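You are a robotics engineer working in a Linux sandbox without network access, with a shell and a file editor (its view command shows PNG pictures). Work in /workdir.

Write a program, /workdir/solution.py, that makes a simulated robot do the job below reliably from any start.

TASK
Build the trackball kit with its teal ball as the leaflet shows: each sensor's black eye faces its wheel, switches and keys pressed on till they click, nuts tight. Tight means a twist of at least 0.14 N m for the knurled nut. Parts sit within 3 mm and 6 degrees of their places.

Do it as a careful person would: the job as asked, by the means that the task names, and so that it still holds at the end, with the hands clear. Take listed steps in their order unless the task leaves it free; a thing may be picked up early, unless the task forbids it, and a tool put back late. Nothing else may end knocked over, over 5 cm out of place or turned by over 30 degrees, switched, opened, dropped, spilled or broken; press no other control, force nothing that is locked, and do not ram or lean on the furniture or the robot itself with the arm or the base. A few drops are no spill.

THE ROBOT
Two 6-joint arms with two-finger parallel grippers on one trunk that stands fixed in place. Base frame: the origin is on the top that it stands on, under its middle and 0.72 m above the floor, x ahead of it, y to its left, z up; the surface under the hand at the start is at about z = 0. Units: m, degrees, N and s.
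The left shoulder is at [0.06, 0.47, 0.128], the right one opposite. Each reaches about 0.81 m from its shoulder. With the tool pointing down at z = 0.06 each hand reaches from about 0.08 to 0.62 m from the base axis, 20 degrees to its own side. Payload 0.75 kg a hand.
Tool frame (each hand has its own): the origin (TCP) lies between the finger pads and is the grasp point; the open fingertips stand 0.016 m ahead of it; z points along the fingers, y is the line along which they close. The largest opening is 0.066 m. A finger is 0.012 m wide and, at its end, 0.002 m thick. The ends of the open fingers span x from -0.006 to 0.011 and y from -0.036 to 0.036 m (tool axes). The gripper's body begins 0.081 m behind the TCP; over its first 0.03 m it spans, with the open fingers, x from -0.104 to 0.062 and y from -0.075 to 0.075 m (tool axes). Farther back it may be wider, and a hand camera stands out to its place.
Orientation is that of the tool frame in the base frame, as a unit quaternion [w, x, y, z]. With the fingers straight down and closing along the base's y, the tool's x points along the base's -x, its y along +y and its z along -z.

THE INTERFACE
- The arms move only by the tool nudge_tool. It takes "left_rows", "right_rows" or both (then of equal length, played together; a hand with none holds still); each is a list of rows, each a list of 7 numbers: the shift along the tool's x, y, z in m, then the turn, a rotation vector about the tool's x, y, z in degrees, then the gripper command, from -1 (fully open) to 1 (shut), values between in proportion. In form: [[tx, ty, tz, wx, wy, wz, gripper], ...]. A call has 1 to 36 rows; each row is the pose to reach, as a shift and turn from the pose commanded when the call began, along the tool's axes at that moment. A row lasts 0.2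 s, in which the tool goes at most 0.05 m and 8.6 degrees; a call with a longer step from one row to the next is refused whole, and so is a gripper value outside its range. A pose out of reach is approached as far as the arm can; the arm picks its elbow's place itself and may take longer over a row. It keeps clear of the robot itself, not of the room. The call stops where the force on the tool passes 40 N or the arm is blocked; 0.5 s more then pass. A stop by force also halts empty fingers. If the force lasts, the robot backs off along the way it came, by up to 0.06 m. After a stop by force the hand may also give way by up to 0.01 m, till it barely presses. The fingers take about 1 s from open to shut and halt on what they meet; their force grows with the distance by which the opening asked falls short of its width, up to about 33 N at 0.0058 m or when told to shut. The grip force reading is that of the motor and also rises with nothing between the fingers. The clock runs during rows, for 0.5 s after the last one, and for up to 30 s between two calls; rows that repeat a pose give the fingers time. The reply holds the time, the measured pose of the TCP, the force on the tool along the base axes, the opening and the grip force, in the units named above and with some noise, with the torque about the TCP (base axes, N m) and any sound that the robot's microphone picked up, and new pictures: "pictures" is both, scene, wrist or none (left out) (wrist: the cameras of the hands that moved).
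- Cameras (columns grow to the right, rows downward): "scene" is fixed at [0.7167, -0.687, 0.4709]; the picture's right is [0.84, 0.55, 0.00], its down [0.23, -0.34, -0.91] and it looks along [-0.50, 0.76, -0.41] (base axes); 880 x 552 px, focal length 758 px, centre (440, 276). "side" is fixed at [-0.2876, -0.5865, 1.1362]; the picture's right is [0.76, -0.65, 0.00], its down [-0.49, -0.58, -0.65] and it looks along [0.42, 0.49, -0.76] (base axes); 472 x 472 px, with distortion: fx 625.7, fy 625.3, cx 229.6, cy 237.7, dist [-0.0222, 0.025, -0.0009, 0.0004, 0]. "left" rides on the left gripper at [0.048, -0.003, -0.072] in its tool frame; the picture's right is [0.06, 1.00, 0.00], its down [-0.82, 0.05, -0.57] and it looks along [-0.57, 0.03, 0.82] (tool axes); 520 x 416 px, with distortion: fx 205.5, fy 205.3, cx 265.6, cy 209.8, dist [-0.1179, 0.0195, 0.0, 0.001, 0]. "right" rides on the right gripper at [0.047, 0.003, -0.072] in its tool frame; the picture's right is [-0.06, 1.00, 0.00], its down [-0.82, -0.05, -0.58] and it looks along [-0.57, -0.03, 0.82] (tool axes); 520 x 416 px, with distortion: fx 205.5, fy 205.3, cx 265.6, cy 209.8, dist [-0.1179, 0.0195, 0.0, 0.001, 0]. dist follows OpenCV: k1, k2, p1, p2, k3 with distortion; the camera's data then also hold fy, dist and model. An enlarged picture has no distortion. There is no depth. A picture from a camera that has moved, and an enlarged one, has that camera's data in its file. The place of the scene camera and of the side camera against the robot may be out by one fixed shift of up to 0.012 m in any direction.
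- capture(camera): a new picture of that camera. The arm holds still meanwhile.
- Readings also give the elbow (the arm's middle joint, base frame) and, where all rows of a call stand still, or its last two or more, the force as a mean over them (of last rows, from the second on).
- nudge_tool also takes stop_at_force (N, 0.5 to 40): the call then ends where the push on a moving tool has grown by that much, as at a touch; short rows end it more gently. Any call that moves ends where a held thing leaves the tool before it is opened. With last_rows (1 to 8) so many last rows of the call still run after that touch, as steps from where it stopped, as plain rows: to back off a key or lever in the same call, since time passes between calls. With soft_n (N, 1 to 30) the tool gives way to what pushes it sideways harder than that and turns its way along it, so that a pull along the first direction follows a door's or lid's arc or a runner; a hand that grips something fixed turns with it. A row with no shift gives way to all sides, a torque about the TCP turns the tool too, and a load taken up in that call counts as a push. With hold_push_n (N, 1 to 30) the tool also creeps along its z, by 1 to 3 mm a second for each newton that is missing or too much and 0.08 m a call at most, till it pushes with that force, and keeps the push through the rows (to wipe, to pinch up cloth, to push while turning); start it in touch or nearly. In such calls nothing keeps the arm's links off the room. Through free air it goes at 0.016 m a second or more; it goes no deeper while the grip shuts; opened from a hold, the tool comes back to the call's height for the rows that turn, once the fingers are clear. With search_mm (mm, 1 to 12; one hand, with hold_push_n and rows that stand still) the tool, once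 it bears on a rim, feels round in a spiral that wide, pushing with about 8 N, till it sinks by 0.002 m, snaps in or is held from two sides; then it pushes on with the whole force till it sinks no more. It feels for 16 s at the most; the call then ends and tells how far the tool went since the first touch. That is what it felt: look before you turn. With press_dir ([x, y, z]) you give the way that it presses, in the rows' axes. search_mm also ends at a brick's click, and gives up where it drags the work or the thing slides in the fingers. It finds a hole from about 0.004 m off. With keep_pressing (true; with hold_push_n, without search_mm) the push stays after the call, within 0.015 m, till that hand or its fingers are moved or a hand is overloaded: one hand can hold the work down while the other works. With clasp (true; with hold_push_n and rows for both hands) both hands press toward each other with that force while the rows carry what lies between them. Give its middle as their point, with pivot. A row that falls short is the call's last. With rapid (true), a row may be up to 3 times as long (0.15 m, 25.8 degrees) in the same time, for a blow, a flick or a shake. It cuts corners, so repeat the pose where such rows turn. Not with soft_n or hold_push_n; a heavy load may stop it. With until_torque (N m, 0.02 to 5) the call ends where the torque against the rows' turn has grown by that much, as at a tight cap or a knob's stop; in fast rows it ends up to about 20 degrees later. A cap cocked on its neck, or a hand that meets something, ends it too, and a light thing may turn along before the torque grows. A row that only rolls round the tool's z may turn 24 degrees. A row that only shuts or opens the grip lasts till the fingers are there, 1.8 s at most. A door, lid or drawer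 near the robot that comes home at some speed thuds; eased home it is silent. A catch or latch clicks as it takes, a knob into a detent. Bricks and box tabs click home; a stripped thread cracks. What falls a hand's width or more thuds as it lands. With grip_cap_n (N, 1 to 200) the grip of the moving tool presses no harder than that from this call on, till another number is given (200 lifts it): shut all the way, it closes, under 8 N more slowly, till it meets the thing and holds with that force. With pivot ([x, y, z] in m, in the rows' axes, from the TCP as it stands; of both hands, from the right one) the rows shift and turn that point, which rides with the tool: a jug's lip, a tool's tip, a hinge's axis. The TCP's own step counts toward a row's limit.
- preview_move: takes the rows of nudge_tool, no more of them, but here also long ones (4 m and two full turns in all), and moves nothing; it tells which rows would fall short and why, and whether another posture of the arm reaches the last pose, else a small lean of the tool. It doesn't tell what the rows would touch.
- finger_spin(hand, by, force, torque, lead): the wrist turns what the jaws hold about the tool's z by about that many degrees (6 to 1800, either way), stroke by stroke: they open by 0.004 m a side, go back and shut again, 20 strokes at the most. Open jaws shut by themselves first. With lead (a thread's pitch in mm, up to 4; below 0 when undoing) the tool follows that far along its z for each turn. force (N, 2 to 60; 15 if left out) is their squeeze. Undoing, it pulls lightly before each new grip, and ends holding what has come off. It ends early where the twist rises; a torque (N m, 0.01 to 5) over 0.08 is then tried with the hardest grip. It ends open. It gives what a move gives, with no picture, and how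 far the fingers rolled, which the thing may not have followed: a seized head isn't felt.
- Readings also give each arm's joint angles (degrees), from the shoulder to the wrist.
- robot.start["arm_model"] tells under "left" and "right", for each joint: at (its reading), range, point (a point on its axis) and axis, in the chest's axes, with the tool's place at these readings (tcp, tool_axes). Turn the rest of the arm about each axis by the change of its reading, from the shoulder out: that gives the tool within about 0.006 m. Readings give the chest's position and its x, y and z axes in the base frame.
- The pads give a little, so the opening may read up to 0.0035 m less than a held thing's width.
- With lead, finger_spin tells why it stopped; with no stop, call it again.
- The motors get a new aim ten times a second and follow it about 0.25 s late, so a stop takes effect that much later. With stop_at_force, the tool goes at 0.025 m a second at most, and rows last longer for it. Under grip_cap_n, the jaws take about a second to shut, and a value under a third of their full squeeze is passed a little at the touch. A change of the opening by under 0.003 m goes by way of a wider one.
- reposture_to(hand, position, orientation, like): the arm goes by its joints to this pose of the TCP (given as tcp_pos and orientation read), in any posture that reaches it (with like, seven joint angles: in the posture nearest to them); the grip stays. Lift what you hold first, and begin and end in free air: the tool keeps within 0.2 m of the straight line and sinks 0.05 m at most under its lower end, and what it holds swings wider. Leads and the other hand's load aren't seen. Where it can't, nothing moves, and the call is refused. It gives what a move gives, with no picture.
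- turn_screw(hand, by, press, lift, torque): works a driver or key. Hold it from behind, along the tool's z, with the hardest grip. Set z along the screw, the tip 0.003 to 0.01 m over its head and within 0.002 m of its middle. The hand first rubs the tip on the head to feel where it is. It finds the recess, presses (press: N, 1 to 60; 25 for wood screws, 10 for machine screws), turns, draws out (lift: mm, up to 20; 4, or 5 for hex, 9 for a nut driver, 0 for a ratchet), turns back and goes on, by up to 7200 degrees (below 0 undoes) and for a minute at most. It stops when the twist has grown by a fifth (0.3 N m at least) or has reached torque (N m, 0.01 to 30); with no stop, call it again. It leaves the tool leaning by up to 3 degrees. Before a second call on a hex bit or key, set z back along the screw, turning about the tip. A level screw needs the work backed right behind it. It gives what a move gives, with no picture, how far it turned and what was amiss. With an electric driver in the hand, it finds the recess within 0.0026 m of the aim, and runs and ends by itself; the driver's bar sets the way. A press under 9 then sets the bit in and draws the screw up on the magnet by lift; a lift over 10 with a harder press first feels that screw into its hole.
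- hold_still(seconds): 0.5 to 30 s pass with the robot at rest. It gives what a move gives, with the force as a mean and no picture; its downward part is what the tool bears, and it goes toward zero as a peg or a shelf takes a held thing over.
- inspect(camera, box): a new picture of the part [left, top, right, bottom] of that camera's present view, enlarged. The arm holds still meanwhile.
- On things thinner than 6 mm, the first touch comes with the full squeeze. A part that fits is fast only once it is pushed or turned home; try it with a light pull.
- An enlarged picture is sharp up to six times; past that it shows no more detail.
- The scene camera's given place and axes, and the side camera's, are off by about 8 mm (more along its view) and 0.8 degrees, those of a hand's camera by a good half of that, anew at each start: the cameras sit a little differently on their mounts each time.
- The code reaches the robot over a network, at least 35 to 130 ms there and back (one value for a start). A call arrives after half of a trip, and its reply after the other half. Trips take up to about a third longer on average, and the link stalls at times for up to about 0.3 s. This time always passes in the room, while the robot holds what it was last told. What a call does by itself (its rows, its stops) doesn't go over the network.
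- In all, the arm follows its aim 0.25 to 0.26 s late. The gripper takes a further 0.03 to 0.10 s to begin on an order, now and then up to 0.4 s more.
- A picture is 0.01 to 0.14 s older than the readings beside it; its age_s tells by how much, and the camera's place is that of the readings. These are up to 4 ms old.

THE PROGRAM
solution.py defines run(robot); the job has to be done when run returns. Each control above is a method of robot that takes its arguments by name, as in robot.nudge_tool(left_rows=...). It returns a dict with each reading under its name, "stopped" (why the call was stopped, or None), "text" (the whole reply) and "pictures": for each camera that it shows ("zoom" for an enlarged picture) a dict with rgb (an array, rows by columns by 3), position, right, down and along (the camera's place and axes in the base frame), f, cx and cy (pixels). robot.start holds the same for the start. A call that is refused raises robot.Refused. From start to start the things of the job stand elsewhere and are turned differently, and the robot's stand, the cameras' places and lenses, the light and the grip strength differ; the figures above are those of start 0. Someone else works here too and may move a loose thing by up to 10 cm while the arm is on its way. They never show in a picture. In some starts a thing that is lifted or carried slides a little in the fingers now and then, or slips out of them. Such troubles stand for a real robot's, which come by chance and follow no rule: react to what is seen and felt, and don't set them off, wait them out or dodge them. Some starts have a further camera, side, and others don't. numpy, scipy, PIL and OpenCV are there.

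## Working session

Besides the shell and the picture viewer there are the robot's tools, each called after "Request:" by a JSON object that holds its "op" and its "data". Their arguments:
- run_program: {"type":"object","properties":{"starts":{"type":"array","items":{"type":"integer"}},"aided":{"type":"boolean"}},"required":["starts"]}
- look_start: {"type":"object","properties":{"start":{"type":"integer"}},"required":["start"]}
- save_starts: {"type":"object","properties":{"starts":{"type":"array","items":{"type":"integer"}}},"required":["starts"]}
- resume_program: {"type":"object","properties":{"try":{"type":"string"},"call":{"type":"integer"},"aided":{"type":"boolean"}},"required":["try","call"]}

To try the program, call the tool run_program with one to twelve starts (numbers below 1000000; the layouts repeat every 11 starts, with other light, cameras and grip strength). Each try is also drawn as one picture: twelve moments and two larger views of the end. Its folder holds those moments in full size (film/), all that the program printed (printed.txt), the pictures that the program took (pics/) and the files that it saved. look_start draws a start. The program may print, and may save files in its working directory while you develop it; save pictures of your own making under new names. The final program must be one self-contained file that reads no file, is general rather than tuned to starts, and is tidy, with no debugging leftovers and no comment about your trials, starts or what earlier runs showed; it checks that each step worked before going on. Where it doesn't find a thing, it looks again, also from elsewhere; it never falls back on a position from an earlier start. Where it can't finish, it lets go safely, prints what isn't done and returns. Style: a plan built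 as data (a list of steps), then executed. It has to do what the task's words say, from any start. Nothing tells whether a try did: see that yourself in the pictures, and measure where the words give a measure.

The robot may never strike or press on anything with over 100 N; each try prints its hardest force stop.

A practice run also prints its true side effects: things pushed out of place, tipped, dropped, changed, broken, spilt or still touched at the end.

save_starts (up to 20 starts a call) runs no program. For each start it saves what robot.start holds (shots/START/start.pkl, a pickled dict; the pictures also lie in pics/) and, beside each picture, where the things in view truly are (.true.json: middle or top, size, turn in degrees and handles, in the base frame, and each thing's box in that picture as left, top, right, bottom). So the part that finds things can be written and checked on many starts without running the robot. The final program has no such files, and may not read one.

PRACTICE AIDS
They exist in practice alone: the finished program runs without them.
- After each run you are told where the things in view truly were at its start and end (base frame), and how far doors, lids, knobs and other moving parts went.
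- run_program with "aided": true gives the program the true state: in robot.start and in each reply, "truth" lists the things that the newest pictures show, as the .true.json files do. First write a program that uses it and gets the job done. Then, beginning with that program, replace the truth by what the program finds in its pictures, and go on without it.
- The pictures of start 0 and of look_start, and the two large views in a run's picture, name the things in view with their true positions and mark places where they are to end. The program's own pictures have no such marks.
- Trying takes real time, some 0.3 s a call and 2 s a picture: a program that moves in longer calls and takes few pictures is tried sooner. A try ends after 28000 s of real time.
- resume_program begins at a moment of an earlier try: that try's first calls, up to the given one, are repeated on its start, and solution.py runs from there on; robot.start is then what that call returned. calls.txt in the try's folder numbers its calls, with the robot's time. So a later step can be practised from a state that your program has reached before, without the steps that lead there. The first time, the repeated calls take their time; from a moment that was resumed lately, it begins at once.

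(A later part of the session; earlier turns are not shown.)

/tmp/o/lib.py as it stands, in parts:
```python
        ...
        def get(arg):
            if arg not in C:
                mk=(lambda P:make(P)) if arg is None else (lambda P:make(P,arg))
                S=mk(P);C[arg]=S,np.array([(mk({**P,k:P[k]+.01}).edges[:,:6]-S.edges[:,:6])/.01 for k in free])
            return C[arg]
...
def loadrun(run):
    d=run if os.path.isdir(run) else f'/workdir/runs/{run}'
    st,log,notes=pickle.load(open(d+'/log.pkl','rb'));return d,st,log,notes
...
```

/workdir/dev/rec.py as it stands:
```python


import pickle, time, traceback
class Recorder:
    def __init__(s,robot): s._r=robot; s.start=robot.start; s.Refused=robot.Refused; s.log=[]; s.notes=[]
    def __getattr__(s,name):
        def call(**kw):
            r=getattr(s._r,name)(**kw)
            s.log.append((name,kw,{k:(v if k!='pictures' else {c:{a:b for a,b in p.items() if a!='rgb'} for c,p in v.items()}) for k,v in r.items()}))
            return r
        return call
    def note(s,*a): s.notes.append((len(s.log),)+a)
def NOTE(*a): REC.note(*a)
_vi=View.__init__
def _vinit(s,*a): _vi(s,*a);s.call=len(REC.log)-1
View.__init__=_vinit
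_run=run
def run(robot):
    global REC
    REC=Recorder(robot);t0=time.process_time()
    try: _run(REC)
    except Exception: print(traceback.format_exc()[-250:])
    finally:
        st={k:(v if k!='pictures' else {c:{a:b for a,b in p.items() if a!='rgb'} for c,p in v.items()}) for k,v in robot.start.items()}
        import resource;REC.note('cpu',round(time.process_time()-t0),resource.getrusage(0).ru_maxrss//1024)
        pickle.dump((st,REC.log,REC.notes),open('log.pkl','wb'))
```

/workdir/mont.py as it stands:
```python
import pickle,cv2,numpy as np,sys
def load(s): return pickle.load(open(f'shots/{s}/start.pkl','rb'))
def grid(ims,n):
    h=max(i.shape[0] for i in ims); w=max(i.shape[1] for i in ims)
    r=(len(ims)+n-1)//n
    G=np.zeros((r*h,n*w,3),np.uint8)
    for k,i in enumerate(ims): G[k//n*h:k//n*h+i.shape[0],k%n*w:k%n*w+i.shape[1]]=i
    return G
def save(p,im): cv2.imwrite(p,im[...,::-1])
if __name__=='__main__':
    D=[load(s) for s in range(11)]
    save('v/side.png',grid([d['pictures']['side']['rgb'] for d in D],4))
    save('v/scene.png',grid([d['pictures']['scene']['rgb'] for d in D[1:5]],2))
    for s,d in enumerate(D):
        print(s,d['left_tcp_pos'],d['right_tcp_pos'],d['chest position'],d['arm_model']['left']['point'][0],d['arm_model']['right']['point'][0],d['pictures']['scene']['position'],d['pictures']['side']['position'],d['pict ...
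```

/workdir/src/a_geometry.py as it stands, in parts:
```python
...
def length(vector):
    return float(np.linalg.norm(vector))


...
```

Request:
{"op": "run_program", "data": {"starts": [297,298,299,300,301,302,303,304,305,306,307], "aided": true}}

```text
start 297: the program ran to its end; ended at 1759 s after 1094 calls; force stops 0; side effects: none; picture: runs/039_start297/film.png
truly, at the start (base frame, m): trackball base middle [0.285, 0.037, 0.036], turned -89.0 degrees; slotted roller middle [0.225, 0.332, 0.032], turned -93.0 degrees; slotted roller middle [0.265, 0.33, 0.032], turned -93.0 degrees; idler roller middle [0.305, 0.336, 0.032], turned -93.0 degrees; wheel sensor middle [0.267, -0.078, 0.015], turned -75.0 degrees; wheel sensor middle [0.157, 0.335, 0.015], turned 139.0 degrees; top plate middle [0.398, 0.288, 0.008], turned -90.0 degrees; thumb wheel ring middle [0.489, 0.485, 0.005], turned 52.0 degrees; resin ball middle [0.352, -0.102, 0.026], turned -174.0 degrees; switch board middle [0.353, -0.278, 0.007], turned -15.0 degrees; wrist rest middle [0.075, -0.152, 0.012], turned 176.0 degrees; knurled nut middle [0.147, 0.266, 0.008], turned -159.0 degrees; knurled nut middle [0.481, 0.348, 0.008], turned -83.0 degrees; key switch middle [0.244, -0.217, 0.011], turned -164.0 degrees; key switch middle [0.288, 0.147, 0.011], turned 128.0 degrees; key cap middle [0.344, 0.186, 0.008], turned -106.0 degrees
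truly, at the end (base frame, m): trackball base middle [0.284, 0.038, 0.036], turned -88.0 degrees; slotted roller middle [0.225, 0.332, 0.032], turned -93.0 degrees; slotted roller middle [0.265, 0.33, 0.032], turned -93.0 degrees; idler roller middle [0.305, 0.336, 0.032], turned -93.0 degrees; wheel sensor middle [0.267, -0.078, 0.015], turned -75.0 degrees; wheel sensor middle [0.157, 0.335, 0.015], turned 139.0 degrees; top plate middle [0.33, 0.039, 0.056], turned -88.0 degrees; thumb wheel ring middle [0.489, 0.485, 0.005], turned 52.0 degrees; resin ball middle [0.352, -0.102, 0.026], turned -174.0 degrees; switch board middle [0.254, 0.037, 0.028], turned -88.0 degrees; wrist rest middle [0.075, -0.152, 0.012], turned 176.0 degrees; knurled nut middle [0.329, 0.097, 0.065], turned 174.0 degrees; knurled nut middle [0.514, 0.423, 0.01], turned 70.0 degrees; key switch middle [0.253, 0.065, 0.034], turned 91.0 degrees; key switch middle [0.255, 0.009, 0.034], turned 92.0 degrees; key cap middle [0.253, 0.065, 0.046], turned -178.0 degrees
setback: the nut slipped out of the fingers
setback: the nut is not where it was seen
setback: the nut is not where it was seen
setback: the nut is not where it was seen
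setback: no nut was found
time up
not done: second nut

start 298: the program ran to its end; ended at 1390 s after 896 calls; force stops 0; side effects: none; picture: runs/039_start298/film.png
truly, at the start (base frame, m): trackball base middle [0.305, 0.0, 0.036], turned -90.0 degrees; slotted roller middle [0.237, 0.209, 0.032], turned -90.0 degrees; slotted roller middle [0.277, 0.209, 0.032], turned -90.0 degrees; idler roller middle [0.317, 0.218, 0.032], turned -90.0 degrees; wheel sensor middle [0.485, 0.217, 0.015], turned 40.0 degrees; wheel sensor middle [0.304, -0.205, 0.015], turned -85.0 degrees; top plate middle [0.495, 0.228, 0.008], turned 165.0 degrees; thumb wheel ring middle [0.438, 0.382, 0.005], turned 137.0 degrees; resin ball middle [0.406, -0.171, 0.033], turned -77.0 degrees; switch board middle [0.058, -0.144, 0.007], turned 117.0 degrees; wrist rest middle [0.4, -0.361, 0.012], turned 120.0 degrees; knurled nut middle [0.093, -0.034, 0.008], turned -136.0 degrees; knurled nut middle [0.129, 0.234, 0.008], turned 99.0 degrees; key switch middle [0.368, 0.16, 0.011], turned 178.0 degrees; key switch middle [0.281, -0.135, 0.011], turned -155.0 degrees; key cap middle [0.146, 0.007, 0.008], turned -122.0 degrees
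truly, at the end (base frame, m): trackball base middle [0.302, 0.004, 0.036], turned -88.0 degrees; slotted roller middle [0.237, 0.209, 0.032], turned -90.0 degrees; slotted roller middle [0.277, 0.209, 0.032], turned -90.0 degrees; idler roller middle [0.317, 0.218, 0.032], turned -90.0 degrees; wheel sensor middle [0.485, 0.217, 0.015], turned 40.0 degrees; wheel sensor middle [0.304, -0.205, 0.015], turned -85.0 degrees; top plate middle [0.349, 0.007, 0.056], turned -87.0 degrees; thumb wheel ring middle [0.348, 0.006, 0.062], turned 160.0 degrees; resin ball middle [0.406, -0.171, 0.033], turned -77.0 degrees; switch board middle [0.273, 0.003, 0.028], turned -88.0 degrees; wrist rest middle [0.4, -0.361, 0.012], turned 120.0 degrees; knurled nut middle [0.351, -0.051, 0.065], turned 6.0 degrees; knurled nut middle [0.346, 0.063, 0.065], turned 95.0 degrees; key switch middle [0.272, 0.031, 0.034], turned 92.0 degrees; key switch middle [0.274, -0.025, 0.034], turned -87.0 degrees; key cap middle [0.272, 0.031, 0.046], turned -177.0 degrees
setback: the nut slipped out of the fingers
setback: the nut slipped out of the fingers
not done: wrist rest

start 299: the program ran to its end; ended at 1572 s after 1060 calls; force stops 0; side effects: none; picture: runs/039_start299/film.png
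truly, at the start (base frame, m): trackball base middle [0.295, -0.009, 0.036], turned -93.0 degrees; slotted roller middle [0.237, 0.235, 0.032], turned -83.0 degrees; slotted roller middle [0.276, 0.24, 0.032], turned -83.0 degrees; idler roller middle [0.315, 0.255, 0.032], turned -83.0 degrees; wheel sensor middle [0.32, 0.342, 0.015], turned 125.0 degrees; wheel sensor middle [0.182, 0.286, 0.015], turned 93.0 degrees; top plate middle [0.417, 0.164, 0.008], turned -86.0 degrees; thumb wheel ring middle [0.417, 0.353, 0.005], turned 33.0 degrees; resin ball middle [0.268, -0.189, 0.026], turned -94.0 degrees; switch board middle [0.126, -0.032, 0.007], turned -60.0 degrees; wrist rest middle [0.348, -0.181, 0.012], turned -83.0 degrees; knurled nut middle [0.124, 0.14, 0.008], turned 26.0 degrees; knurled nut middle [0.113, 0.085, 0.008], turned -105.0 degrees; key switch middle [0.241, -0.123, 0.011], turned 108.0 degrees; key switch middle [0.316, -0.295, 0.011], turned 102.0 degrees; key cap middle [0.493, -0.267, 0.008], turned 46.0 degrees
truly, at the end (base frame, m): trackball base middle [0.292, -0.007, 0.036], turned -91.0 degrees; slotted roller middle [0.237, 0.235, 0.032], turned -83.0 degrees; slotted roller middle [0.277, 0.241, 0.032], turned -83.0 degrees; idler roller middle [0.316, 0.255, 0.032], turned -82.0 degrees; wheel sensor middle [0.32, 0.342, 0.015], turned 125.0 degrees; wheel sensor middle [0.182, 0.286, 0.015], turned 93.0 degrees; top plate middle [0.338, -0.008, 0.056], turned -91.0 degrees; thumb wheel ring middle [0.338, -0.008, 0.062], turned -83.0 degrees; resin ball middle [0.268, -0.189, 0.026], turned -94.0 degrees; switch board middle [0.262, -0.006, 0.028], turned -91.0 degrees; wrist rest middle [0.348, -0.181, 0.012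], turned -83.0 degrees; knurled nut middle [0.339, 0.049, 0.065], turned 4.0 degrees; knurled nut middle [0.337, -0.065, 0.065], turned -157.0 degrees; key switch middle [0.263, 0.022, 0.034], turned 89.0 degrees; key switch middle [0.261, -0.034, 0.034], turned 179.0 degrees; key cap middle [0.263, 0.022, 0.046], turned 89.0 degrees
setback: the nut slipped out of the fingers
setback: the nut is not where it was seen
setback: the nut is not where it was seen
setback: the nut slipped out of the fingers
not done: wrist rest

start 300: the program ran to its end; ended at 1599 s after 1115 calls; force stops 0; side effects: none; picture: runs/039_start300/film.png
truly, at the start (base frame, m): trackball base middle [0.283, -0.001, 0.036], turned -91.0 degrees; slotted roller middle [0.179, 0.233, 0.032], turned -81.0 degrees; slotted roller middle [0.218, 0.239, 0.032], turned -81.0 degrees; idler roller middle [0.256, 0.255, 0.032], turned -81.0 degrees; wheel sensor middle [0.295, -0.173, 0.015], turned 130.0 degrees; wheel sensor middle [0.374, 0.123, 0.025], turned 170.0 degrees; top plate middle [0.362, 0.18, 0.008], turned -90.0 degrees; thumb wheel ring middle [0.503, 0.271, 0.005], turned -142.0 degrees; resin ball middle [0.201, -0.17, 0.026], turned 60.0 degrees; switch board middle [0.046, -0.113, 0.007], turned 165.0 degrees; wrist rest middle [0.079, -0.258, 0.012], turned 154.0 degrees; knurled nut middle [0.396, 0.286, 0.008], turned 68.0 degrees; knurled nut middle [0.109, 0.103, 0.008], turned 0.0 degrees; key switch middle [0.407, 0.079, 0.011], turned -24.0 degrees; key switch middle [0.292, -0.119, 0.011], turned -35.0 degrees; key cap middle [0.39, -0.249, 0.008], turned 21.0 degrees
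truly, at the end (base frame, m): trackball base middle [0.282, 0.001, 0.036], turned -90.0 degrees; slotted roller middle [0.178, 0.233, 0.032], turned -81.0 degrees; slotted roller middle [0.218, 0.239, 0.032], turned -81.0 degrees; idler roller middle [0.256, 0.255, 0.032], turned -81.0 degrees; wheel sensor middle [0.295, -0.173, 0.015], turned 130.0 degrees; wheel sensor middle [0.365, -0.046, 0.065], turned 116.0 degrees; top plate middle [0.329, 0.001, 0.056], turned -89.0 degrees; thumb wheel ring middle [0.328, 0.001, 0.062], turned 142.0 degrees; resin ball middle [0.201, -0.17, 0.026], turned 60.0 degrees; switch board middle [0.252, 0.001, 0.028], turned -90.0 degrees; wrist rest middle [0.079, -0.258, 0.012], turned 154.0 degrees; knurled nut middle [0.329, -0.056, 0.065], turned -76.0 degrees; knurled nut middle [0.328, 0.058, 0.065], turned -16.0 degrees; key switch middle [0.252, 0.029, 0.034], turned -90.0 degrees; key switch middle [0.252, -0.027, 0.034], turned 0.0 degrees; key cap middle [0.252, 0.029, 0.046], turned -89.0 degrees
setback: the nut slipped out of the fingers
setback: the nut slipped out of the fingers
not done: wrist rest

start 301: the program ran to its end; ended at 1378 s after 925 calls; force stops 0; side effects: none; picture: runs/039_start301/film.png
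truly, at the start (base frame, m): trackball base middle [0.311, 0.08, 0.036], turned -90.0 degrees; slotted roller middle [0.234, 0.286, 0.032], turned -93.0 degrees; slotted roller middle [0.274, 0.284, 0.032], turned -93.0 degrees; idler roller middle [0.314, 0.292, 0.032], turned -93.0 degrees; wheel sensor middle [0.217, -0.032, 0.015], turned -172.0 degrees; wheel sensor middle [0.42, 0.368, 0.025], turned -24.0 degrees; top plate middle [0.44, 0.297, 0.008], turned -95.0 degrees; thumb wheel ring middle [0.288, 0.383, 0.005], turned 177.0 degrees; resin ball middle [0.332, -0.103, 0.026], turned 12.0 degrees; switch board middle [0.118, 0.122, 0.007], turned 88.0 degrees; wrist rest middle [0.408, -0.241, 0.012], turned -177.0 degrees; knurled nut middle [0.164, 0.21, 0.008], turned 144.0 degrees; knurled nut middle [0.609, 0.363, 0.008], turned 25.0 degrees; key switch middle [0.338, -0.042, 0.011], turned 12.0 degrees; key switch middle [0.439, 0.052, 0.011], turned 165.0 degrees; key cap middle [0.31, -0.17, 0.008], turned 155.0 degrees
truly, at the end (base frame, m): trackball base middle [0.308, 0.087, 0.036], turned -87.0 degrees; slotted roller middle [0.234, 0.286, 0.032], turned -93.0 degrees; slotted roller middle [0.274, 0.284, 0.032], turned -93.0 degrees; idler roller middle [0.314, 0.292, 0.032], turned -93.0 degrees; wheel sensor middle [0.217, -0.032, 0.015], turned -172.0 degrees; wheel sensor middle [0.412, 0.412, 0.007], turned -154.0 degrees; top plate middle [0.355, 0.09, 0.056], turned -87.0 degrees; thumb wheel ring middle [0.354, 0.09, 0.062], turned 86.0 degrees; resin ball middle [0.332, -0.103, 0.026], turned 12.0 degrees; switch board middle [0.279, 0.085, 0.028], turned -87.0 degrees; wrist rest middle [0.408, -0.241, 0.012], turned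 -177.0 degrees; knurled nut middle [0.357, 0.033, 0.065], turned -142.0 degrees; knurled nut middle [0.352, 0.146, 0.065], turned 63.0 degrees; key switch middle [0.277, 0.113, 0.034], turned -177.0 degrees; key switch middle [0.28, 0.058, 0.034], turned 93.0 degrees; key cap middle [0.277, 0.113, 0.046], turned 3.0 degrees
setback: the nut slipped out of the fingers
setback: the nut slipped out of the fingers
setback: the nut is not where it was seen
not done: wrist rest

start 302: the program ran to its end; ended at 1510 s after 955 calls; force stops 0; side effects: none; picture: runs/039_start302/film.png
truly, at the start (base frame, m): trackball base middle [0.295, -0.015, 0.036], turned -90.0 degrees; slotted roller middle [0.244, 0.247, 0.032], turned -91.0 degrees; slotted roller middle [0.284, 0.246, 0.032], turned -91.0 degrees; idler roller middle [0.325, 0.255, 0.032], turned -91.0 degrees; wheel sensor middle [0.13, 0.267, 0.015], turned 73.0 degrees; wheel sensor middle [0.431, 0.013, 0.015], turned 171.0 degrees; top plate middle [0.473, 0.246, 0.008], turned -130.0 degrees; thumb wheel ring middle [0.284, 0.441, 0.005], turned 168.0 degrees; resin ball middle [0.1, -0.144, 0.026], turned -162.0 degrees; switch board middle [0.153, -0.219, 0.007], turned 7.0 degrees; wrist rest middle [0.404, -0.352, 0.012], turned 24.0 degrees; knurled nut middle [0.161, 0.26, 0.008], turned 34.0 degrees; knurled nut middle [0.231, 0.333, 0.008], turned -134.0 degrees; key switch middle [0.452, -0.069, 0.011], turned 55.0 degrees; key switch middle [0.248, 0.106, 0.011], turned 139.0 degrees; key cap middle [0.118, 0.102, 0.008], turned 105.0 degrees
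truly, at the end (base frame, m): trackball base middle [0.293, -0.013, 0.036], turned -89.0 degrees; slotted roller middle [0.244, 0.247, 0.032], turned -91.0 degrees; slotted roller middle [0.284, 0.246, 0.032], turned -91.0 degrees; idler roller middle [0.325, 0.255, 0.032], turned -91.0 degrees; wheel sensor middle [0.133, 0.276, 0.008], turned 73.0 degrees; wheel sensor middle [0.431, 0.013, 0.015], turned 171.0 degrees; top plate middle [0.34, -0.013, 0.056], turned -89.0 degrees; thumb wheel ring middle [0.34, -0.013, 0.062], turned -7.0 degrees; resin ball middle [0.1, -0.144, 0.026], turned -162.0 degrees; switch board middle [0.263, -0.014, 0.028], turned -89.0 degrees; wrist rest middle [0.404, -0.352, 0.012], turned 24.0 degrees; knurled nut middle [0.34, -0.07, 0.065], turned -131.0 degrees; knurled nut middle [0.339, 0.044, 0.065], turned 129.0 degrees; key switch middle [0.263, 0.014, 0.034], turned -179.0 degrees; key switch middle [0.264, -0.042, 0.034], turned 91.0 degrees; key cap middle [0.263, 0.014, 0.046], turned 90.0 degrees
setback: the nut slipped out of the fingers
setback: the nut slipped out of the fingers
setback: the nut is not where it was seen
not done: wrist rest

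start 303: the program ran to its end; ended at 1879 s after 1211 calls; force stops 0; side effects: none; picture: runs/039_start303/film.png
truly, at the start (base frame, m): trackball base middle [0.305, -0.035, 0.036], turned 1.0 degrees; slotted roller middle [0.246, 0.231, 0.032], turned -78.0 degrees; slotted roller middle [0.285, 0.239, 0.032], turned -78.0 degrees; idler roller middle [0.322, 0.257, 0.032], turned -78.0 degrees; wheel sensor middle [0.412, 0.353, 0.015], turned 27.0 degrees; wheel sensor middle [0.138, 0.087, 0.015], turned -47.0 degrees; top plate middle [0.101, 0.263, 0.008], turned -107.0 degrees; thumb wheel ring middle [0.368, 0.445, 0.005], turned 13.0 degrees; resin ball middle [0.293, -0.249, 0.026], turned 14.0 degrees; switch board middle [0.136, -0.22, 0.007], turned -19.0 degrees; wrist rest middle [0.425, -0.296, 0.012], turned 123.0 degrees; knurled nut middle [0.469, 0.192, 0.008], turned 115.0 degrees; knurled nut middle [0.214, 0.351, 0.008], turned -178.0 degrees; key switch middle [0.058, -0.049, 0.011], turned -59.0 degrees; key switch middle [0.344, -0.192, 0.011], turned -74.0 degrees; key cap middle [0.412, 0.196, 0.008], turned -133.0 degrees
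truly, at the end (base frame, m): trackball base middle [0.302, -0.031, 0.036], turned 1.0 degrees; slotted roller middle [0.238, 0.205, 0.032], turned -71.0 degrees; slotted roller middle [0.275, 0.219, 0.032], turned -71.0 degrees; idler roller middle [0.31, 0.24, 0.032], turned -71.0 degrees; wheel sensor middle [0.412, 0.353, 0.015], turned 27.0 degrees; wheel sensor middle [0.138, 0.087, 0.015], turned -47.0 degrees; top plate middle [0.303, 0.015, 0.056], turned 1.0 degrees; thumb wheel ring middle [0.368, 0.445, 0.005], turned 13.0 degrees; resin ball middle [0.293, -0.249, 0.026], turned 14.0 degrees; switch board middle [0.303, -0.06, 0.028], turned 1.0 degrees; wrist rest middle [0.425, -0.296, 0.012], turned 123.0 degrees; knurled nut middle [0.359, 0.016, 0.065], turned 29.0 degrees; knurled nut middle [0.245, 0.015, 0.065], turned 157.0 degrees; key switch middle [0.275, -0.06, 0.034], turned 91.0 degrees; key switch middle [0.331, -0.06, 0.034], turned 1.0 degrees; key cap middle [0.275, -0.06, 0.046], turned -179.0 degrees
setback: the top plate is not where it was seen
setback: stopped in row 5 (left hand): the held thing left the tool; the commanded pose is now the measured one
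setback: stopped in row 6 (left hand): the held thing left the tool; the commanded pose is now the measured one
setback: the top plate is not seen well in the fingers
setback: stopped in row 23 (left hand): the held thing left the tool; the commanded pose is now the measured one
setback: the nut slipped out of the fingers
setback: the nut slipped out of the fingers
time up
not done: ring

start 304: the program ran to its end; ended at 1657 s after 1064 calls; force stops 0; side effects: none; picture: runs/039_start304/film.png
truly, at the start (base frame, m): trackball base middle [0.331, 0.007, 0.036], turned -88.0 degrees; slotted roller middle [0.171, 0.223, 0.032], turned -54.0 degrees; slotted roller middle [0.203, 0.246, 0.032], turned -54.0 degrees; idler roller middle [0.23, 0.278, 0.032], turned -54.0 degrees; wheel sensor middle [0.255, -0.111, 0.015], turned 117.0 degrees; wheel sensor middle [0.404, 0.153, 0.025], turned 115.0 degrees; top plate middle [0.428, 0.209, 0.008], turned -89.0 degrees; thumb wheel ring middle [0.293, 0.427, 0.005], turned 28.0 degrees; resin ball middle [0.333, -0.139, 0.026], turned 134.0 degrees; switch board middle [0.126, -0.101, 0.007], turned -90.0 degrees; wrist rest middle [0.149, -0.242, 0.012], turned -62.0 degrees; knurled nut middle [0.191, -0.088, 0.008], turned -54.0 degrees; knurled nut middle [0.173, 0.371, 0.008], turned -156.0 degrees; key switch middle [0.179, 0.006, 0.011], turned 28.0 degrees; key switch middle [0.304, -0.222, 0.011], turned 93.0 degrees; key cap middle [0.437, -0.24, 0.008], turned 74.0 degrees
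truly, at the end (base frame, m): trackball base middle [0.328, 0.01, 0.036], turned -86.0 degrees; slotted roller middle [0.171, 0.223, 0.032], turned -54.0 degrees; slotted roller middle [0.203, 0.246, 0.032], turned -54.0 degrees; idler roller middle [0.23, 0.278, 0.032], turned -54.0 degrees; wheel sensor middle [0.255, -0.111, 0.015], turned 117.0 degrees; wheel sensor middle [0.342, -0.032, 0.065], turned 122.0 degrees; top plate middle [0.375, 0.014, 0.056], turned -85.0 degrees; thumb wheel ring middle [0.376, 0.014, 0.062], turned -138.0 degrees; resin ball middle [0.333, -0.139, 0.026], turned 134.0 degrees; switch board middle [0.299, 0.008, 0.028], turned -86.0 degrees; wrist rest middle [0.149, -0.242, 0.012], turned -62.0 degrees; knurled nut middle [0.37, 0.07, 0.065], turned -174.0 degrees; knurled nut middle [0.379, -0.043, 0.065], turned -78.0 degrees; key switch middle [0.297, 0.036, 0.034], turned 4.0 degrees; key switch middle [0.301, -0.02, 0.034], turned -175.0 degrees; key cap middle [0.297, 0.036, 0.046], turned -175.0 degrees
setback: the nut slipped out of the fingers
setback: the nut slipped out of the fingers
not done: wrist rest

start 305: the program ran to its end; ended at 1461 s after 1001 calls; force stops 0; side effects: none; picture: runs/039_start305/film.png
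truly, at the start (base frame, m): trackball base middle [0.305, -0.02, 0.036], turned -87.0 degrees; slotted roller middle [0.209, 0.185, 0.032], turned -76.0 degrees; slotted roller middle [0.248, 0.194, 0.032], turned -76.0 degrees; idler roller middle [0.285, 0.213, 0.032], turned -76.0 degrees; wheel sensor middle [0.436, 0.062, 0.015], turned 124.0 degrees; wheel sensor middle [0.393, 0.323, 0.015], turned -138.0 degrees; top plate middle [0.447, 0.214, 0.008], turned -107.0 degrees; thumb wheel ring middle [0.367, 0.394, 0.005], turned 23.0 degrees; resin ball middle [0.428, -0.17, 0.033], turned -85.0 degrees; switch board middle [0.147, -0.085, 0.007], turned 78.0 degrees; wrist rest middle [0.135, -0.218, 0.012], turned 156.0 degrees; knurled nut middle [0.083, 0.139, 0.008], turned 29.0 degrees; knurled nut middle [0.142, 0.153, 0.008], turned -144.0 degrees; key switch middle [0.406, -0.24, 0.011], turned 127.0 degrees; key switch middle [0.475, -0.052, 0.011], turned -141.0 degrees; key cap middle [0.465, -0.313, 0.008], turned -52.0 degrees
truly, at the end (base frame, m): trackball base middle [0.301, -0.023, 0.036], turned -89.0 degrees; slotted roller middle [0.209, 0.185, 0.032], turned -76.0 degrees; slotted roller middle [0.248, 0.194, 0.032], turned -76.0 degrees; idler roller middle [0.285, 0.213, 0.032], turned -76.0 degrees; wheel sensor middle [0.436, 0.062, 0.015], turned 124.0 degrees; wheel sensor middle [0.393, 0.323, 0.015], turned -138.0 degrees; top plate middle [0.347, -0.022, 0.056], turned -90.0 degrees; thumb wheel ring middle [0.347, -0.022, 0.062], turned -97.0 degrees; resin ball middle [0.428, -0.17, 0.033], turned -85.0 degrees; switch board middle [0.272, -0.023, 0.028], turned -89.0 degrees; wrist rest middle [0.135, -0.218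, 0.012], turned 156.0 degrees; knurled nut middle [0.348, -0.079, 0.065], turned -4.0 degrees; knurled nut middle [0.347, 0.035, 0.065], turned -167.0 degrees; key switch middle [0.272, 0.005, 0.034], turned -179.0 degrees; key switch middle [0.272, -0.051, 0.034], turned -179.0 degrees; key cap middle [0.272, 0.005, 0.046], turned -180.0 degrees
setback: the nut slipped out of the fingers
setback: the nut slipped out of the fingers
not done: wrist rest

start 306: the program ran to its end; ended at 1642 s after 1152 calls; force stops 0; side effects: none; picture: runs/039_start306/film.png
truly, at the start (base frame, m): trackball base middle [0.355, 0.078, 0.036], turned 176.0 degrees; slotted roller middle [0.217, 0.301, 0.032], turned -90.0 degrees; slotted roller middle [0.257, 0.301, 0.032], turned -90.0 degrees; idler roller middle [0.297, 0.31, 0.032], turned -90.0 degrees; wheel sensor middle [0.178, 0.309, 0.015], turned 102.0 degrees; wheel sensor middle [0.489, 0.365, 0.015], turned 36.0 degrees; top plate middle [0.389, 0.294, 0.008], turned -84.0 degrees; thumb wheel ring middle [0.499, 0.476, 0.005], turned 44.0 degrees; resin ball middle [0.427, -0.137, 0.026], turned 145.0 degrees; switch board middle [0.181, -0.089, 0.007], turned 85.0 degrees; wrist rest middle [0.32, -0.196, 0.012], turned 91.0 degrees; knurled nut middle [0.118, 0.351, 0.008], turned -81.0 degrees; knurled nut middle [0.309, 0.505, 0.008], turned 101.0 degrees; key switch middle [0.139, -0.006, 0.011], turned 129.0 degrees; key switch middle [0.164, 0.146, 0.011], turned 115.0 degrees; key cap middle [0.232, 0.155, 0.008], turned 146.0 degrees
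truly, at the end (base frame, m): trackball base middle [0.351, 0.082, 0.036], turned 173.0 degrees; slotted roller middle [0.217, 0.301, 0.032], turned -90.0 degrees; slotted roller middle [0.257, 0.301, 0.032], turned -90.0 degrees; idler roller middle [0.297, 0.31, 0.032], turned -90.0 degrees; wheel sensor middle [0.178, 0.309, 0.015], turned 102.0 degrees; wheel sensor middle [0.489, 0.365, 0.015], turned 36.0 degrees; top plate middle [0.346, 0.036, 0.056], turned -7.0 degrees; thumb wheel ring middle [0.346, 0.036, 0.062], turned 16.0 degrees; resin ball middle [0.427, -0.137, 0.026], turned 145.0 degrees; switch board middle [0.355, 0.111, 0.028], turned 173.0 degrees; wrist rest middle [0.32, -0.196, 0.012], turned 91.0 degrees; knurled nut middle [0.289, 0.043, 0.065], turned -65.0 degrees; knurled nut middle [0.402, 0.029, 0.065], turned 7.0 degrees; key switch middle [0.382, 0.107, 0.034], turned 173.0 degrees; key switch middle [0.327, 0.114, 0.034], turned 82.0 degrees; key cap middle [0.382, 0.107, 0.046], turned 172.0 degrees
setback: the nut slipped out of the fingers
setback: the nut slipped out of the fingers
setback: the nut is not where it was seen
setback: the ring does not sit in its place
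not done: wrist rest

start 307: the program ran to its end; ended at 1910 s after 1113 calls; force stops 0; side effects: none; picture: runs/039_start307/film.png
truly, at the start (base frame, m): trackball base middle [0.311, -0.02, 0.036], turned -90.0 degrees; slotted roller middle [0.192, 0.203, 0.032], turned -87.0 degrees; slotted roller middle [0.232, 0.204, 0.032], turned -87.0 degrees; idler roller middle [0.272, 0.216, 0.032], turned -87.0 degrees; wheel sensor middle [0.326, 0.271, 0.015], turned 20.0 degrees; wheel sensor middle [0.224, 0.371, 0.015], turned 164.0 degrees; top plate middle [0.424, 0.155, 0.008], turned -86.0 degrees; thumb wheel ring middle [0.488, 0.318, 0.005], turned -4.0 degrees; resin ball middle [0.282, -0.154, 0.026], turned -158.0 degrees; switch board middle [0.225, -0.296, 0.007], turned -155.0 degrees; wrist rest middle [0.055, -0.206, 0.012], turned 38.0 degrees; knurled nut middle [0.324, 0.329, 0.008], turned 92.0 degrees; knurled nut middle [0.074, -0.001, 0.008], turned -120.0 degrees; key switch middle [0.176, 0.044, 0.011], turned -90.0 degrees; key switch middle [0.323, 0.093, 0.011], turned 81.0 degrees; key cap middle [0.345, -0.19, 0.008], turned -7.0 degrees
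truly, at the end (base frame, m): trackball base middle [0.305, -0.018, 0.036], turned -88.0 degrees; slotted roller middle [0.191, 0.201, 0.032], turned -85.0 degrees; slotted roller middle [0.23, 0.203, 0.032], turned -85.0 degrees; idler roller middle [0.27, 0.216, 0.032], turned -85.0 degrees; wheel sensor middle [0.326, 0.271, 0.015], turned 20.0 degrees; wheel sensor middle [0.224, 0.371, 0.015], turned 164.0 degrees; top plate middle [0.351, -0.017, 0.056], turned -89.0 degrees; thumb wheel ring middle [0.488, 0.318, 0.005], turned -4.0 degrees; resin ball middle [0.282, -0.154, 0.026], turned -158.0 degrees; switch board middle [0.276, -0.018, 0.028], turned -88.0 degrees; wrist rest middle [0.055, -0.206, 0.012], turned 38.0 degrees; knurled nut middle [0.353, -0.073, 0.065], turned 24.0 degrees; knurled nut middle [0.35, 0.041, 0.065], turned 115.0 degrees; key switch middle [0.275, 0.01, 0.034], turned -89.0 degrees; key switch middle [0.276, -0.046, 0.034], turned 91.0 degrees; key cap middle [0.275, 0.01, 0.046], turned 92.0 degrees
setback: the nut slipped out of the fingers
setback: the nut slipped out of the fingers
setback: the fingers did not close on the nut
setback: the fingers did not close on the nut
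setback: the fingers did not close on the nut
setback: the fingers did not close on the nut
setback: the nut is not where it was seen
setback: the fingers did not close on the nut
setback: the fingers did not close on the nut
time up
not done: ring
```

```bash
cd /workdir/dev; cp -r ../src ../old/src_039; python3 lg.py 039_start303 plate | cut -c1-1700; python3 - <<'E'
from lib import *
d,st,log,notes=loadrun('039_start303');last={}
for i,l in enumerate(log):
    if l[2].get('stopped'): print(i,l[2]['stopped'][:70],l[2].get('left_gripper_width'),l[2].get('heard'))
    for t in l[2].get('truth',[]):
        if t['name'] in('top plate',):
            c=np.round(np.array(t['centre'])*1e3)
            if length(c-last.get(t['name'],0))>9: print(i,c,t['yaw'],t.get('tilt'),end='; ');last[t['name']]=c
    if i>760: break
E
```

```text
== top plate left c4 w20.6 g7.0 7.0  @439; meas 0.75 z-1.1 [0.4 1.4 -1.4 0.3 -0.3 -0.2] @445; meas 0.02 z-2.1 [1.4 -1.1 -1.0 -0.1 -0.0 -5.1] @447; SETBACK the top plate is not where it was seen @447; INFO follow 0.6 0.8 -0.3 -0.2 -0.0 -0.0 -0.0; INFO follow 0.6 -0.1 0.0 -0.2 0.0 -0.0 0.0; 
== top plate left c39 w20.6 g7.0 7.0  @466; meas 0.53 z-1.2 [0.6 1.9 -1.4 0.2 -0.4 -0.1] @470; meas 0.51 z-0.5 [0.2 0.1 0.8 0.0 0.1 0.1] @472; meas 0.65 z-0.5 [-0.3 -0.1 -0.0 0.1 0.0 -0.1] @477; grasp [-0.3 0.3 0.2 -0.0 -0.4 -0.3]; shut 20.2; SETBACK stopped in row 5 (left hand): the held thing left the tool; the commanded pose is now the measured one @482; INFO follow 0.6 -0.4 0.2 0.0 0.0 -0.0 -0.0; INFO follow 0.6 0.1 0.1 -0.0 0.0 -0.0 0.0; 
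== top plate left c12 w20.6 g7.0 7.0  @498; meas 0.60 z-0.9 [0.2 1.6 -1.1 0.2 -0.3 -0.1] @502; meas 0.55 z-0.5 [0.4 -0.3 0.4 0.1 -0.0 0.0] @504; meas 0.69 z-0.5 [-0.5 0.3 -0.0 0.0 0.1 0.0] @509; grasp [0.4 0.3 -0.6 0.1 -0.2 -0.3]; shut 20.2; SETBACK stopped in row 6 (left hand): the held thing left the tool; the commanded pose is now the measured one @515; INFO follow 0.6 0.0 -0.4 0.1 -0.0 -0.0 -0.0; INFO follow 0.6 -0.0 0.0 0.1 0.0 -0.0 0.0; 
== top plate left c7 w20.6 g7.0 7.0  @533; meas 0.73 z-0.8 [-0.1 1.3 -0.9 0.2 -0.3 -0.2] @536; meas 0.65 z-0.6 [0.3 -0.1 0.2 0.1 0.2 0.0] @538; meas 0.67 z-0.6 [0.1 0.4 0.1 0.2 -0.0 0.0] @543; grasp [-0.3 0.6 -0.4 -0.0 0.3 -0.0]; shut 20.1; load 0.25 [-1.5 0.3 0.0 7.6 10.1 14.5] @552; SETBACK the top plate is not seen well in the fingers @552; INFO follow 0.6 -0.3 -0.1 0.1 -0.0 -0.0 -0.0; INFO follow 0.6 -0.0 -0.0 -0.1 -0.0 -0.0 0.0; SETBACK stopped in row 23 (left hand): the held thing left the tool; the commanded pose is now the measured one @561; INFO follow 0.6 0.5 0.0 -0.1 -0.0 -0.0 -0.0; INFO follow 0.6 -0.1 -0.0 -0.1 0.0 -0.0 0.0; 
== top plate left c3 w20.6 g7.0 7.0  @576; meas 0.74 z-0.9 [0.6 0.5 -1.2 0.3 -0.3 -0.2] @580; meas 0.68 z-0.7 [-0.0 0.1 0.2 0.1 0.0 0.2] @582; meas 0.69 z-0.6 [0.3 0.2 0.1 0.0 0.2 -0.1] @588; grasp [-0.0 -0.5 0.5 -0.3 -0.3 -0.0]; shut 19.9; load 0.80 [0.0 0.2 -0.3 0.4 0.0 0.0] @594; kit 0.61 [0.6 0.1 -0.9 -0.0 0.0 0.2]; load 0.79 [0.0 0.2 -0.3 0.4 0.0 0.0] @600; kit 0.70 [0.4 0.2 0.3 -0.1 -0.1 0.0]; sink p0(0.2 -0.8 30.2); p0(1.1 0.0 28.5); p0(0.4 0.3 25.7); p0(0.4 0.2 24.2); p0(0.5 -0.4 23.2); p0(0.2 -0.3 22.0); p0(-0.3 0.3 19.9); p0(0.1 0.1 18.1); p0(0.3 -0.3 16.1); p0(-0.0 0.1 13.8); p0(-0.1 -0.5 11.2); p0(-0.1 0.5 7.8); p0(0.2 -0.3 6.5); p0(0.1 0.9 2.0); p0(0.4 -0.0 0.8); p2(0.4 -0.2 0.7); p2(0.5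 -0.1 -0.8); p4(0.4 -0.2 -0.9); p6(0.4 -0.1 -1.1); load 0.75 [-0.1 -0.3 -2.4 3.5 -0.4 0.2] @621; INFO left -1.0 ; kit 0.69 [-0.7 0.2 1.3 0.4 0.0 -0.0]; meas 0.77 z47.6 [1.4 -0.5 -1.1 -0.5 0.2 -0.3] @627; SEATED [1.4 -0.6 -1.1 -0.5 0.2 -0.3]; INFO STEP first nut; 
0 [101. 263.   8.] -107.0 0; 445 [ 87. 357.   8.] -105.0 0; 480 [ 86. 357.  25.] -104.0 0; 481 stopped in row 5 (left hand): the held thing left the tool; the comman 0.0 None
481 [ 86. 348.   8.] -106.0 0; 513 [ 84. 346.  26.] -105.0 1; 514 stopped in row 6 (left hand): the held thing left the tool; the comman 0.0003 None
514 [ 94. 327.   8.] -107.0 0; 547 [ 93. 329.  25.] -107.0 0; 548 [141. 294. 184.] -153.0 57; 549 [303.  98. 185.] 62.0 57; 550 [317.  13. 105.] 9.0 57; 554 [317. 304. 152.] 146.0 57; 555 [268. 460. 183.] -82.0 57; 560 stopped in row 23 (left hand): the held thing left the tool; the comma 0.0 None
560 [101. 218.   8.] -113.0 0; 591 [102. 219.  25.] -113.0 0; 592 [304.  12. 108.] 1.0 1; 595 [306.  12.  95.] 1.0 0; 601 [306.  11.  85.] 1.0 1; 607 [305.  12.  75.] 1.0 1; 611 [306.  11.  66.] 1.0 1; 614 [305.  12.  57.] 1.0 0; 
```

```bash
cd /workdir/dev; python3 dr.py 039 297 299 307 302 306| grep -A3 '###\|nut\|ring' | grep -v 'switch\|key\|^--' | cut -c1-1100
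```

```text
##### 297

== first nut t566 R l2; m@440 0.74 q0.83 484 350 9 t0; 
  DROP (0, 0) @453 t593 !slipped out of the fingers@455; lead@469 0.32 518 425 9 t90 (T 514 423 10 t90); R l3; m@474 0.66 q0.72 151 269 7 t1; SEATED; SEATED; 
== second nut t866 R l49 relay; m@619 0.30 q0.41 517 425 13 t90; !t is not where it was seen@619; lead@632 0.36 517 424 11 t89 (T 514 423 10 t90); lead@633 0.27 516 425 10 t89 (T 514 423 10 t90); R l48 relay; m@636 0.26 q0.41 517 425 10 t90; !t is not where it was seen@636; lead@649 0.32 517 425 10 t90 (T 514 423 10 t90); lead@650 0.26 516 425 9 t89 (T 514 423 10 t90); lead@762 0.38 517 425 10 t89 (T 514 423 10 t90); lead@743 0.26 260 -476 -2 t91 (T 329 97 65 t0); lead@741 0.26 436 -465 10 t89 (T 329 97 65 t0); lead@769 0.27 265 -456 -25 t0 (T 329 97 65 t0); R r5; m@792 0.23 q0.38 266 -477 -10 t90; !t is not where it was seen@792; lead@927 0.71 331 99 69 t0 (T 329 97 65 t0); lead@933 0.31 518 425 10 t90 (T 514 423 10 t90); lead@963 0.25 517 425 9 t90 (T 514 423 10 t90); !no nut was found@963; lead@1071 0.35 519 422 9 t67 (T 514 423 10 t90); lead@1056 0.26 266 -456 -29 t3 (T 329 97 65 t0); lead@1054 0.26 436 -465 8 t91 (T 329 97 65 t0); lead@1052 0.32 220 -501 1 t19 (T 329 97 65 t0); lead@1093 0.25 517 425 10 t90 (T 514 423 10 t90); R r19 relay; 
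##### 299

== first nut t528 R l3; m@444 0.69 q0.77 109 85 6 t1; 
  DROP (0, 0) @457 t552 !slipped out of the fingers@459; lead@475 0.34 91 210 7 t109 (T 104 211 10 t90); lead@476 0.29 101 211 12 t89 (T 104 211 10 t90); R l3; m@480 0.71 q0.77 120 141 6 t0; SEATED; SEATED; 
== second nut t830 R l49 relay; m@630 0.41 q0.47 92 208 2 t108; !t is not where it was seen@632; lead@648 0.39 88 210 -1 t109 (T 104 211 10 t90); R l50 relay; m@652 0.41 q0.48 92 209 5 t109; !t is not where it was seen@654; lead@673 0.37 90 210 5 t108 (T 104 211 10 t90); lead@674 0.29 100 210 12 t89 (T 104 211 10 t90); R l36 relay; m@678 0.46 q0.56 102 211 7 t90; 
  DROP (9, 23) @690 t993 !slipped out of the fingers@692; lead@816 0.54 207 201 8 t93 (T 211 200 10 t90); R r66 relay; m@823 0.31 q0.63 205 201 11 t91; R r3; m@861 0.51 q0.64 312 -309 7 t1; SEATED; SEATED; 
== ring t1517 R l3; m@1025 0.81 q0.87 413 353 5 t0; SEATED; 
##### 307

== first nut t571 R l3; m@433 0.79 q0.84 322 334 8 t0; 
  DROP (0, 0) @446 t601 !slipped out of the fingers@448; lead@463 0.50 362 319 3 t93 (T 364 311 10 t90); R l17 relay; m@466 0.71 q0.78 75 2 8 t1; R l3; m@492 0.76 q0.83 363 199 8 t0; SEATED; SEATED; 
== second nut t948 R l39 relay; m@656 0.47 q0.69 361 317 10 t90; 
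  DROP (19, 27) @676 t992 !slipped out of the fingers@678; lead@778 0.45 253 192 18 t50 (T 253 187 22 t51); R l48 relay; m@788 0.38 q0.65 252 191 22 t51; !s did not close on the nut@795; R l63 relay; m@806 0.63 q0.74 252 192 22 t51; !s did not close on the nut@813; R l68 relay; m@824 0.48 q0.72 252 192 22 t51; !s did not close on the nut@831; R l69 relay; m@842 0.64 q0.72 252 191 23 t52; !s did not close on the nut@849; R r50 relay; m@859 0.63 q0.68 253 191 24 t53; !t is not where it was seen@867; lead@892 0.42 245 196 21 t51 (T 246 191 22 t51); lead@894 0.32 224 224 25 t88 (T 246 191 22 t51); lead@884 0.61 349 52 68 t10 (T 349 46 65 t0); R l45 relay; m@898 0.44 q0.60 245 196 22 t51; !s did not close on the nut@905; R l57 relay; m@917 0.41 q0.57 246 198 22 t51; !s did not close on the nut@925; R l63 relay; m@937 0.82 q0.84 256 201 20 t1; R l14 relay; m@940 0.74 q0.83 256 201 20 t0; R r3; m@970 0.51 q0.66 138 -6 8 t1; SEATED; SEATED; 
== ring t1908 R l4; 
##### 302

== first nut t594 R l4; m@432 0.52 q0.66 161 261 7 t0; 
  DROP (0, 0) @447 t624 !slipped out of the fingers@449; lead@468 0.41 131 140 8 t90 (T 132 140 10 t90); R l4; m@473 0.53 q0.65 231 333 7 t1; SEATED; SEATED; 
== second nut t926 R l46 relay; m@617 0.32 q0.58 132 141 9 t90; 
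  DROP (20, 28) @630 t957 !slipped out of the fingers@632; lead@645 0.38 30 73 6 t93 (T 38 72 10 t90); R r62 relay; m@650 0.39 q0.53 32 73 2 t91; R r35 relay; m@701 0.36 q0.44 320 -202 9 t91; !t is not where it was seen@703; lead@717 0.46 320 -201 8 t90 (T 318 -203 10 t90); R r35 relay; m@723 0.34 q0.44 320 -201 13 t91; R r2; m@753 0.53 q0.67 251 -158 7 t1; SEATED; SEATED; 
== ring t1450 R l4; m@919 0.77 q0.84 284 443 4 t0; SEATED; 
##### 306

== first nut t584 R l6; m@472 0.73 q0.80 302 506 9 t1; 
  DROP (0, 0) @484 t611 !slipped out of the fingers@486; lead@497 0.57 301 529 6 t1 (T 308 527 8 t0); R l6; m@500 0.72 q0.79 301 528 9 t0; SEATED; SEATED; 
== second nut t880 R l20 relay; m@665 0.54 q0.67 111 353 10 t1; 
  DROP (4, 24) @683 t916 !slipped out of the fingers@684; lead@803 0.38 98 360 3 t100 (T 110 354 10 t90); lead@799 0.26 679 192 17 t166 (T 408 28 65 t0); lead@797 0.29 712 153 -4 t133 (T 408 28 65 t0); R l80 relay; m@807 0.44 q0.58 99 362 -2 t96; R l83 relay; m@810 0.46 q0.56 103 361 -3 t91; R l35 relay; m@833 0.27 q0.44 385 259 12 t92; R l47 relay; m@836 0.32 q0.44 385 258 10 t90; !t is not where it was seen@838; lead@855 0.42 382 260 14 t92 (T 393 258 10 t90); R l35 relay; m@858 0.55 q0.61 385 259 10 t90; R l3; m@896 0.70 q0.73 381 246 8 t0; SEATED; SEATED; 
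== ring t1547 R l3; m@1063 0.77 q0.84 492 476 5 t1; SEATED; ! does not sit in its place@1113; R l4; m@1121 0.75 q0.82 341 36 67 t7; SEATED; 
```

```bash
cd /workdir; ls; ls src dev; wc -l src/*; cat dev/final.sh; cat dev/mk.sh; cat dev/ed.py
```

```text
dev
mont.py
old
pics
runs
shots
solution.py
src
start0
truths.py
v
dev:
a2.py
a3.py
b1.py
b2.py
ba0.py
base.pkl
bias.py
bias2.py
bias3.py
bias4.py
cal0.py
cal1.pkl
cal1.py
cal2.pkl
cal2.py
cal_036_start302.pkl
cal_036_start303.pkl
cal_036_start307.pkl
cl.py
clutter.png
cm.py
col.py
col2.py
dr.py
e1.py
e10.py
e11.py
e12.py
e2.py
e3.py
e4.py
e5.py
e6.py
e7.py
e8.py
e9.py
ed.py
exp0.py
eye.py
final.sh
fitbase.py
fitfingers.py
fitparts.py
fk.py
fl.py
fr.py
g1.py
g2.py
g3.py
ins.py
kin.py
ld.py
lean.pkl
lens.py
lg.py
lib.py
m5.py
mem.log
mem.sh
mk.sh
nh.py
nl.py
nuts.py
nutstat.py
p23.py
pa.pkl
pa.py
pb.py
pk.py
pl.py
pm.py
pv.py
pvw.py
q1.py
r1.py
r2.py
raw.py
rec.py
res.py
rg.py
rk.py
rp.py
sc.pkl
sc.py
sc2.py
sl.py
smoke.py
sp.py
sr.py
ss.py
ss2.py
st.py
stress.py
sv.py
sv2.py
t1.py
t2.py
t3.py
t4.py
t5.py
t6.py
t7.py
t8.py
tones.pkl
v
why.py
zs.py

src:
a_geometry.py
b_kit.py
c_vision.py
d_arm.py
e_calibration.py
f_parts.py
g_finding.py
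h_scout.py
i_routes.py
j_builder.py
   224 src/a_geometry.py
   103 src/b_kit.py
   218 src/c_vision.py
   244 src/d_arm.py
    62 src/e_calibration.py
   112 src/f_parts.py
   231 src/g_finding.py
   201 src/h_scout.py
   177 src/i_routes.py
   407 src/j_builder.py
  1979 total
cd /workdir; cat src/*.py | grep -v '^ *NOTE(' > solution.py; python solution.py; wc solution.py; date
cd /workdir; cat src/*.py "$@" dev/rec.py > solution.py; python solution.py; date
def sub(f,a,b):
    import glob
    f=glob.glob(f'/workdir/src/{f}_*.py')[0] if len(f)==1 else f
    s=open(f).read();assert s.count(a)==1,(f,a,s.count(a));open(f,'w').write(s.replace(a,b))
def cut(f,a,b,new):
    import glob
    f=glob.glob(f'/workdir/src/{f}_*.py')[0] if len(f)==1 else f
    s=open(f).read();assert s.count(a)==1,(f,a,s.count(a));i=s.index(a);j=s.index(b,i+1) if b else len(s);open(f,'w').write(s[:i]+new+s[j:])
```

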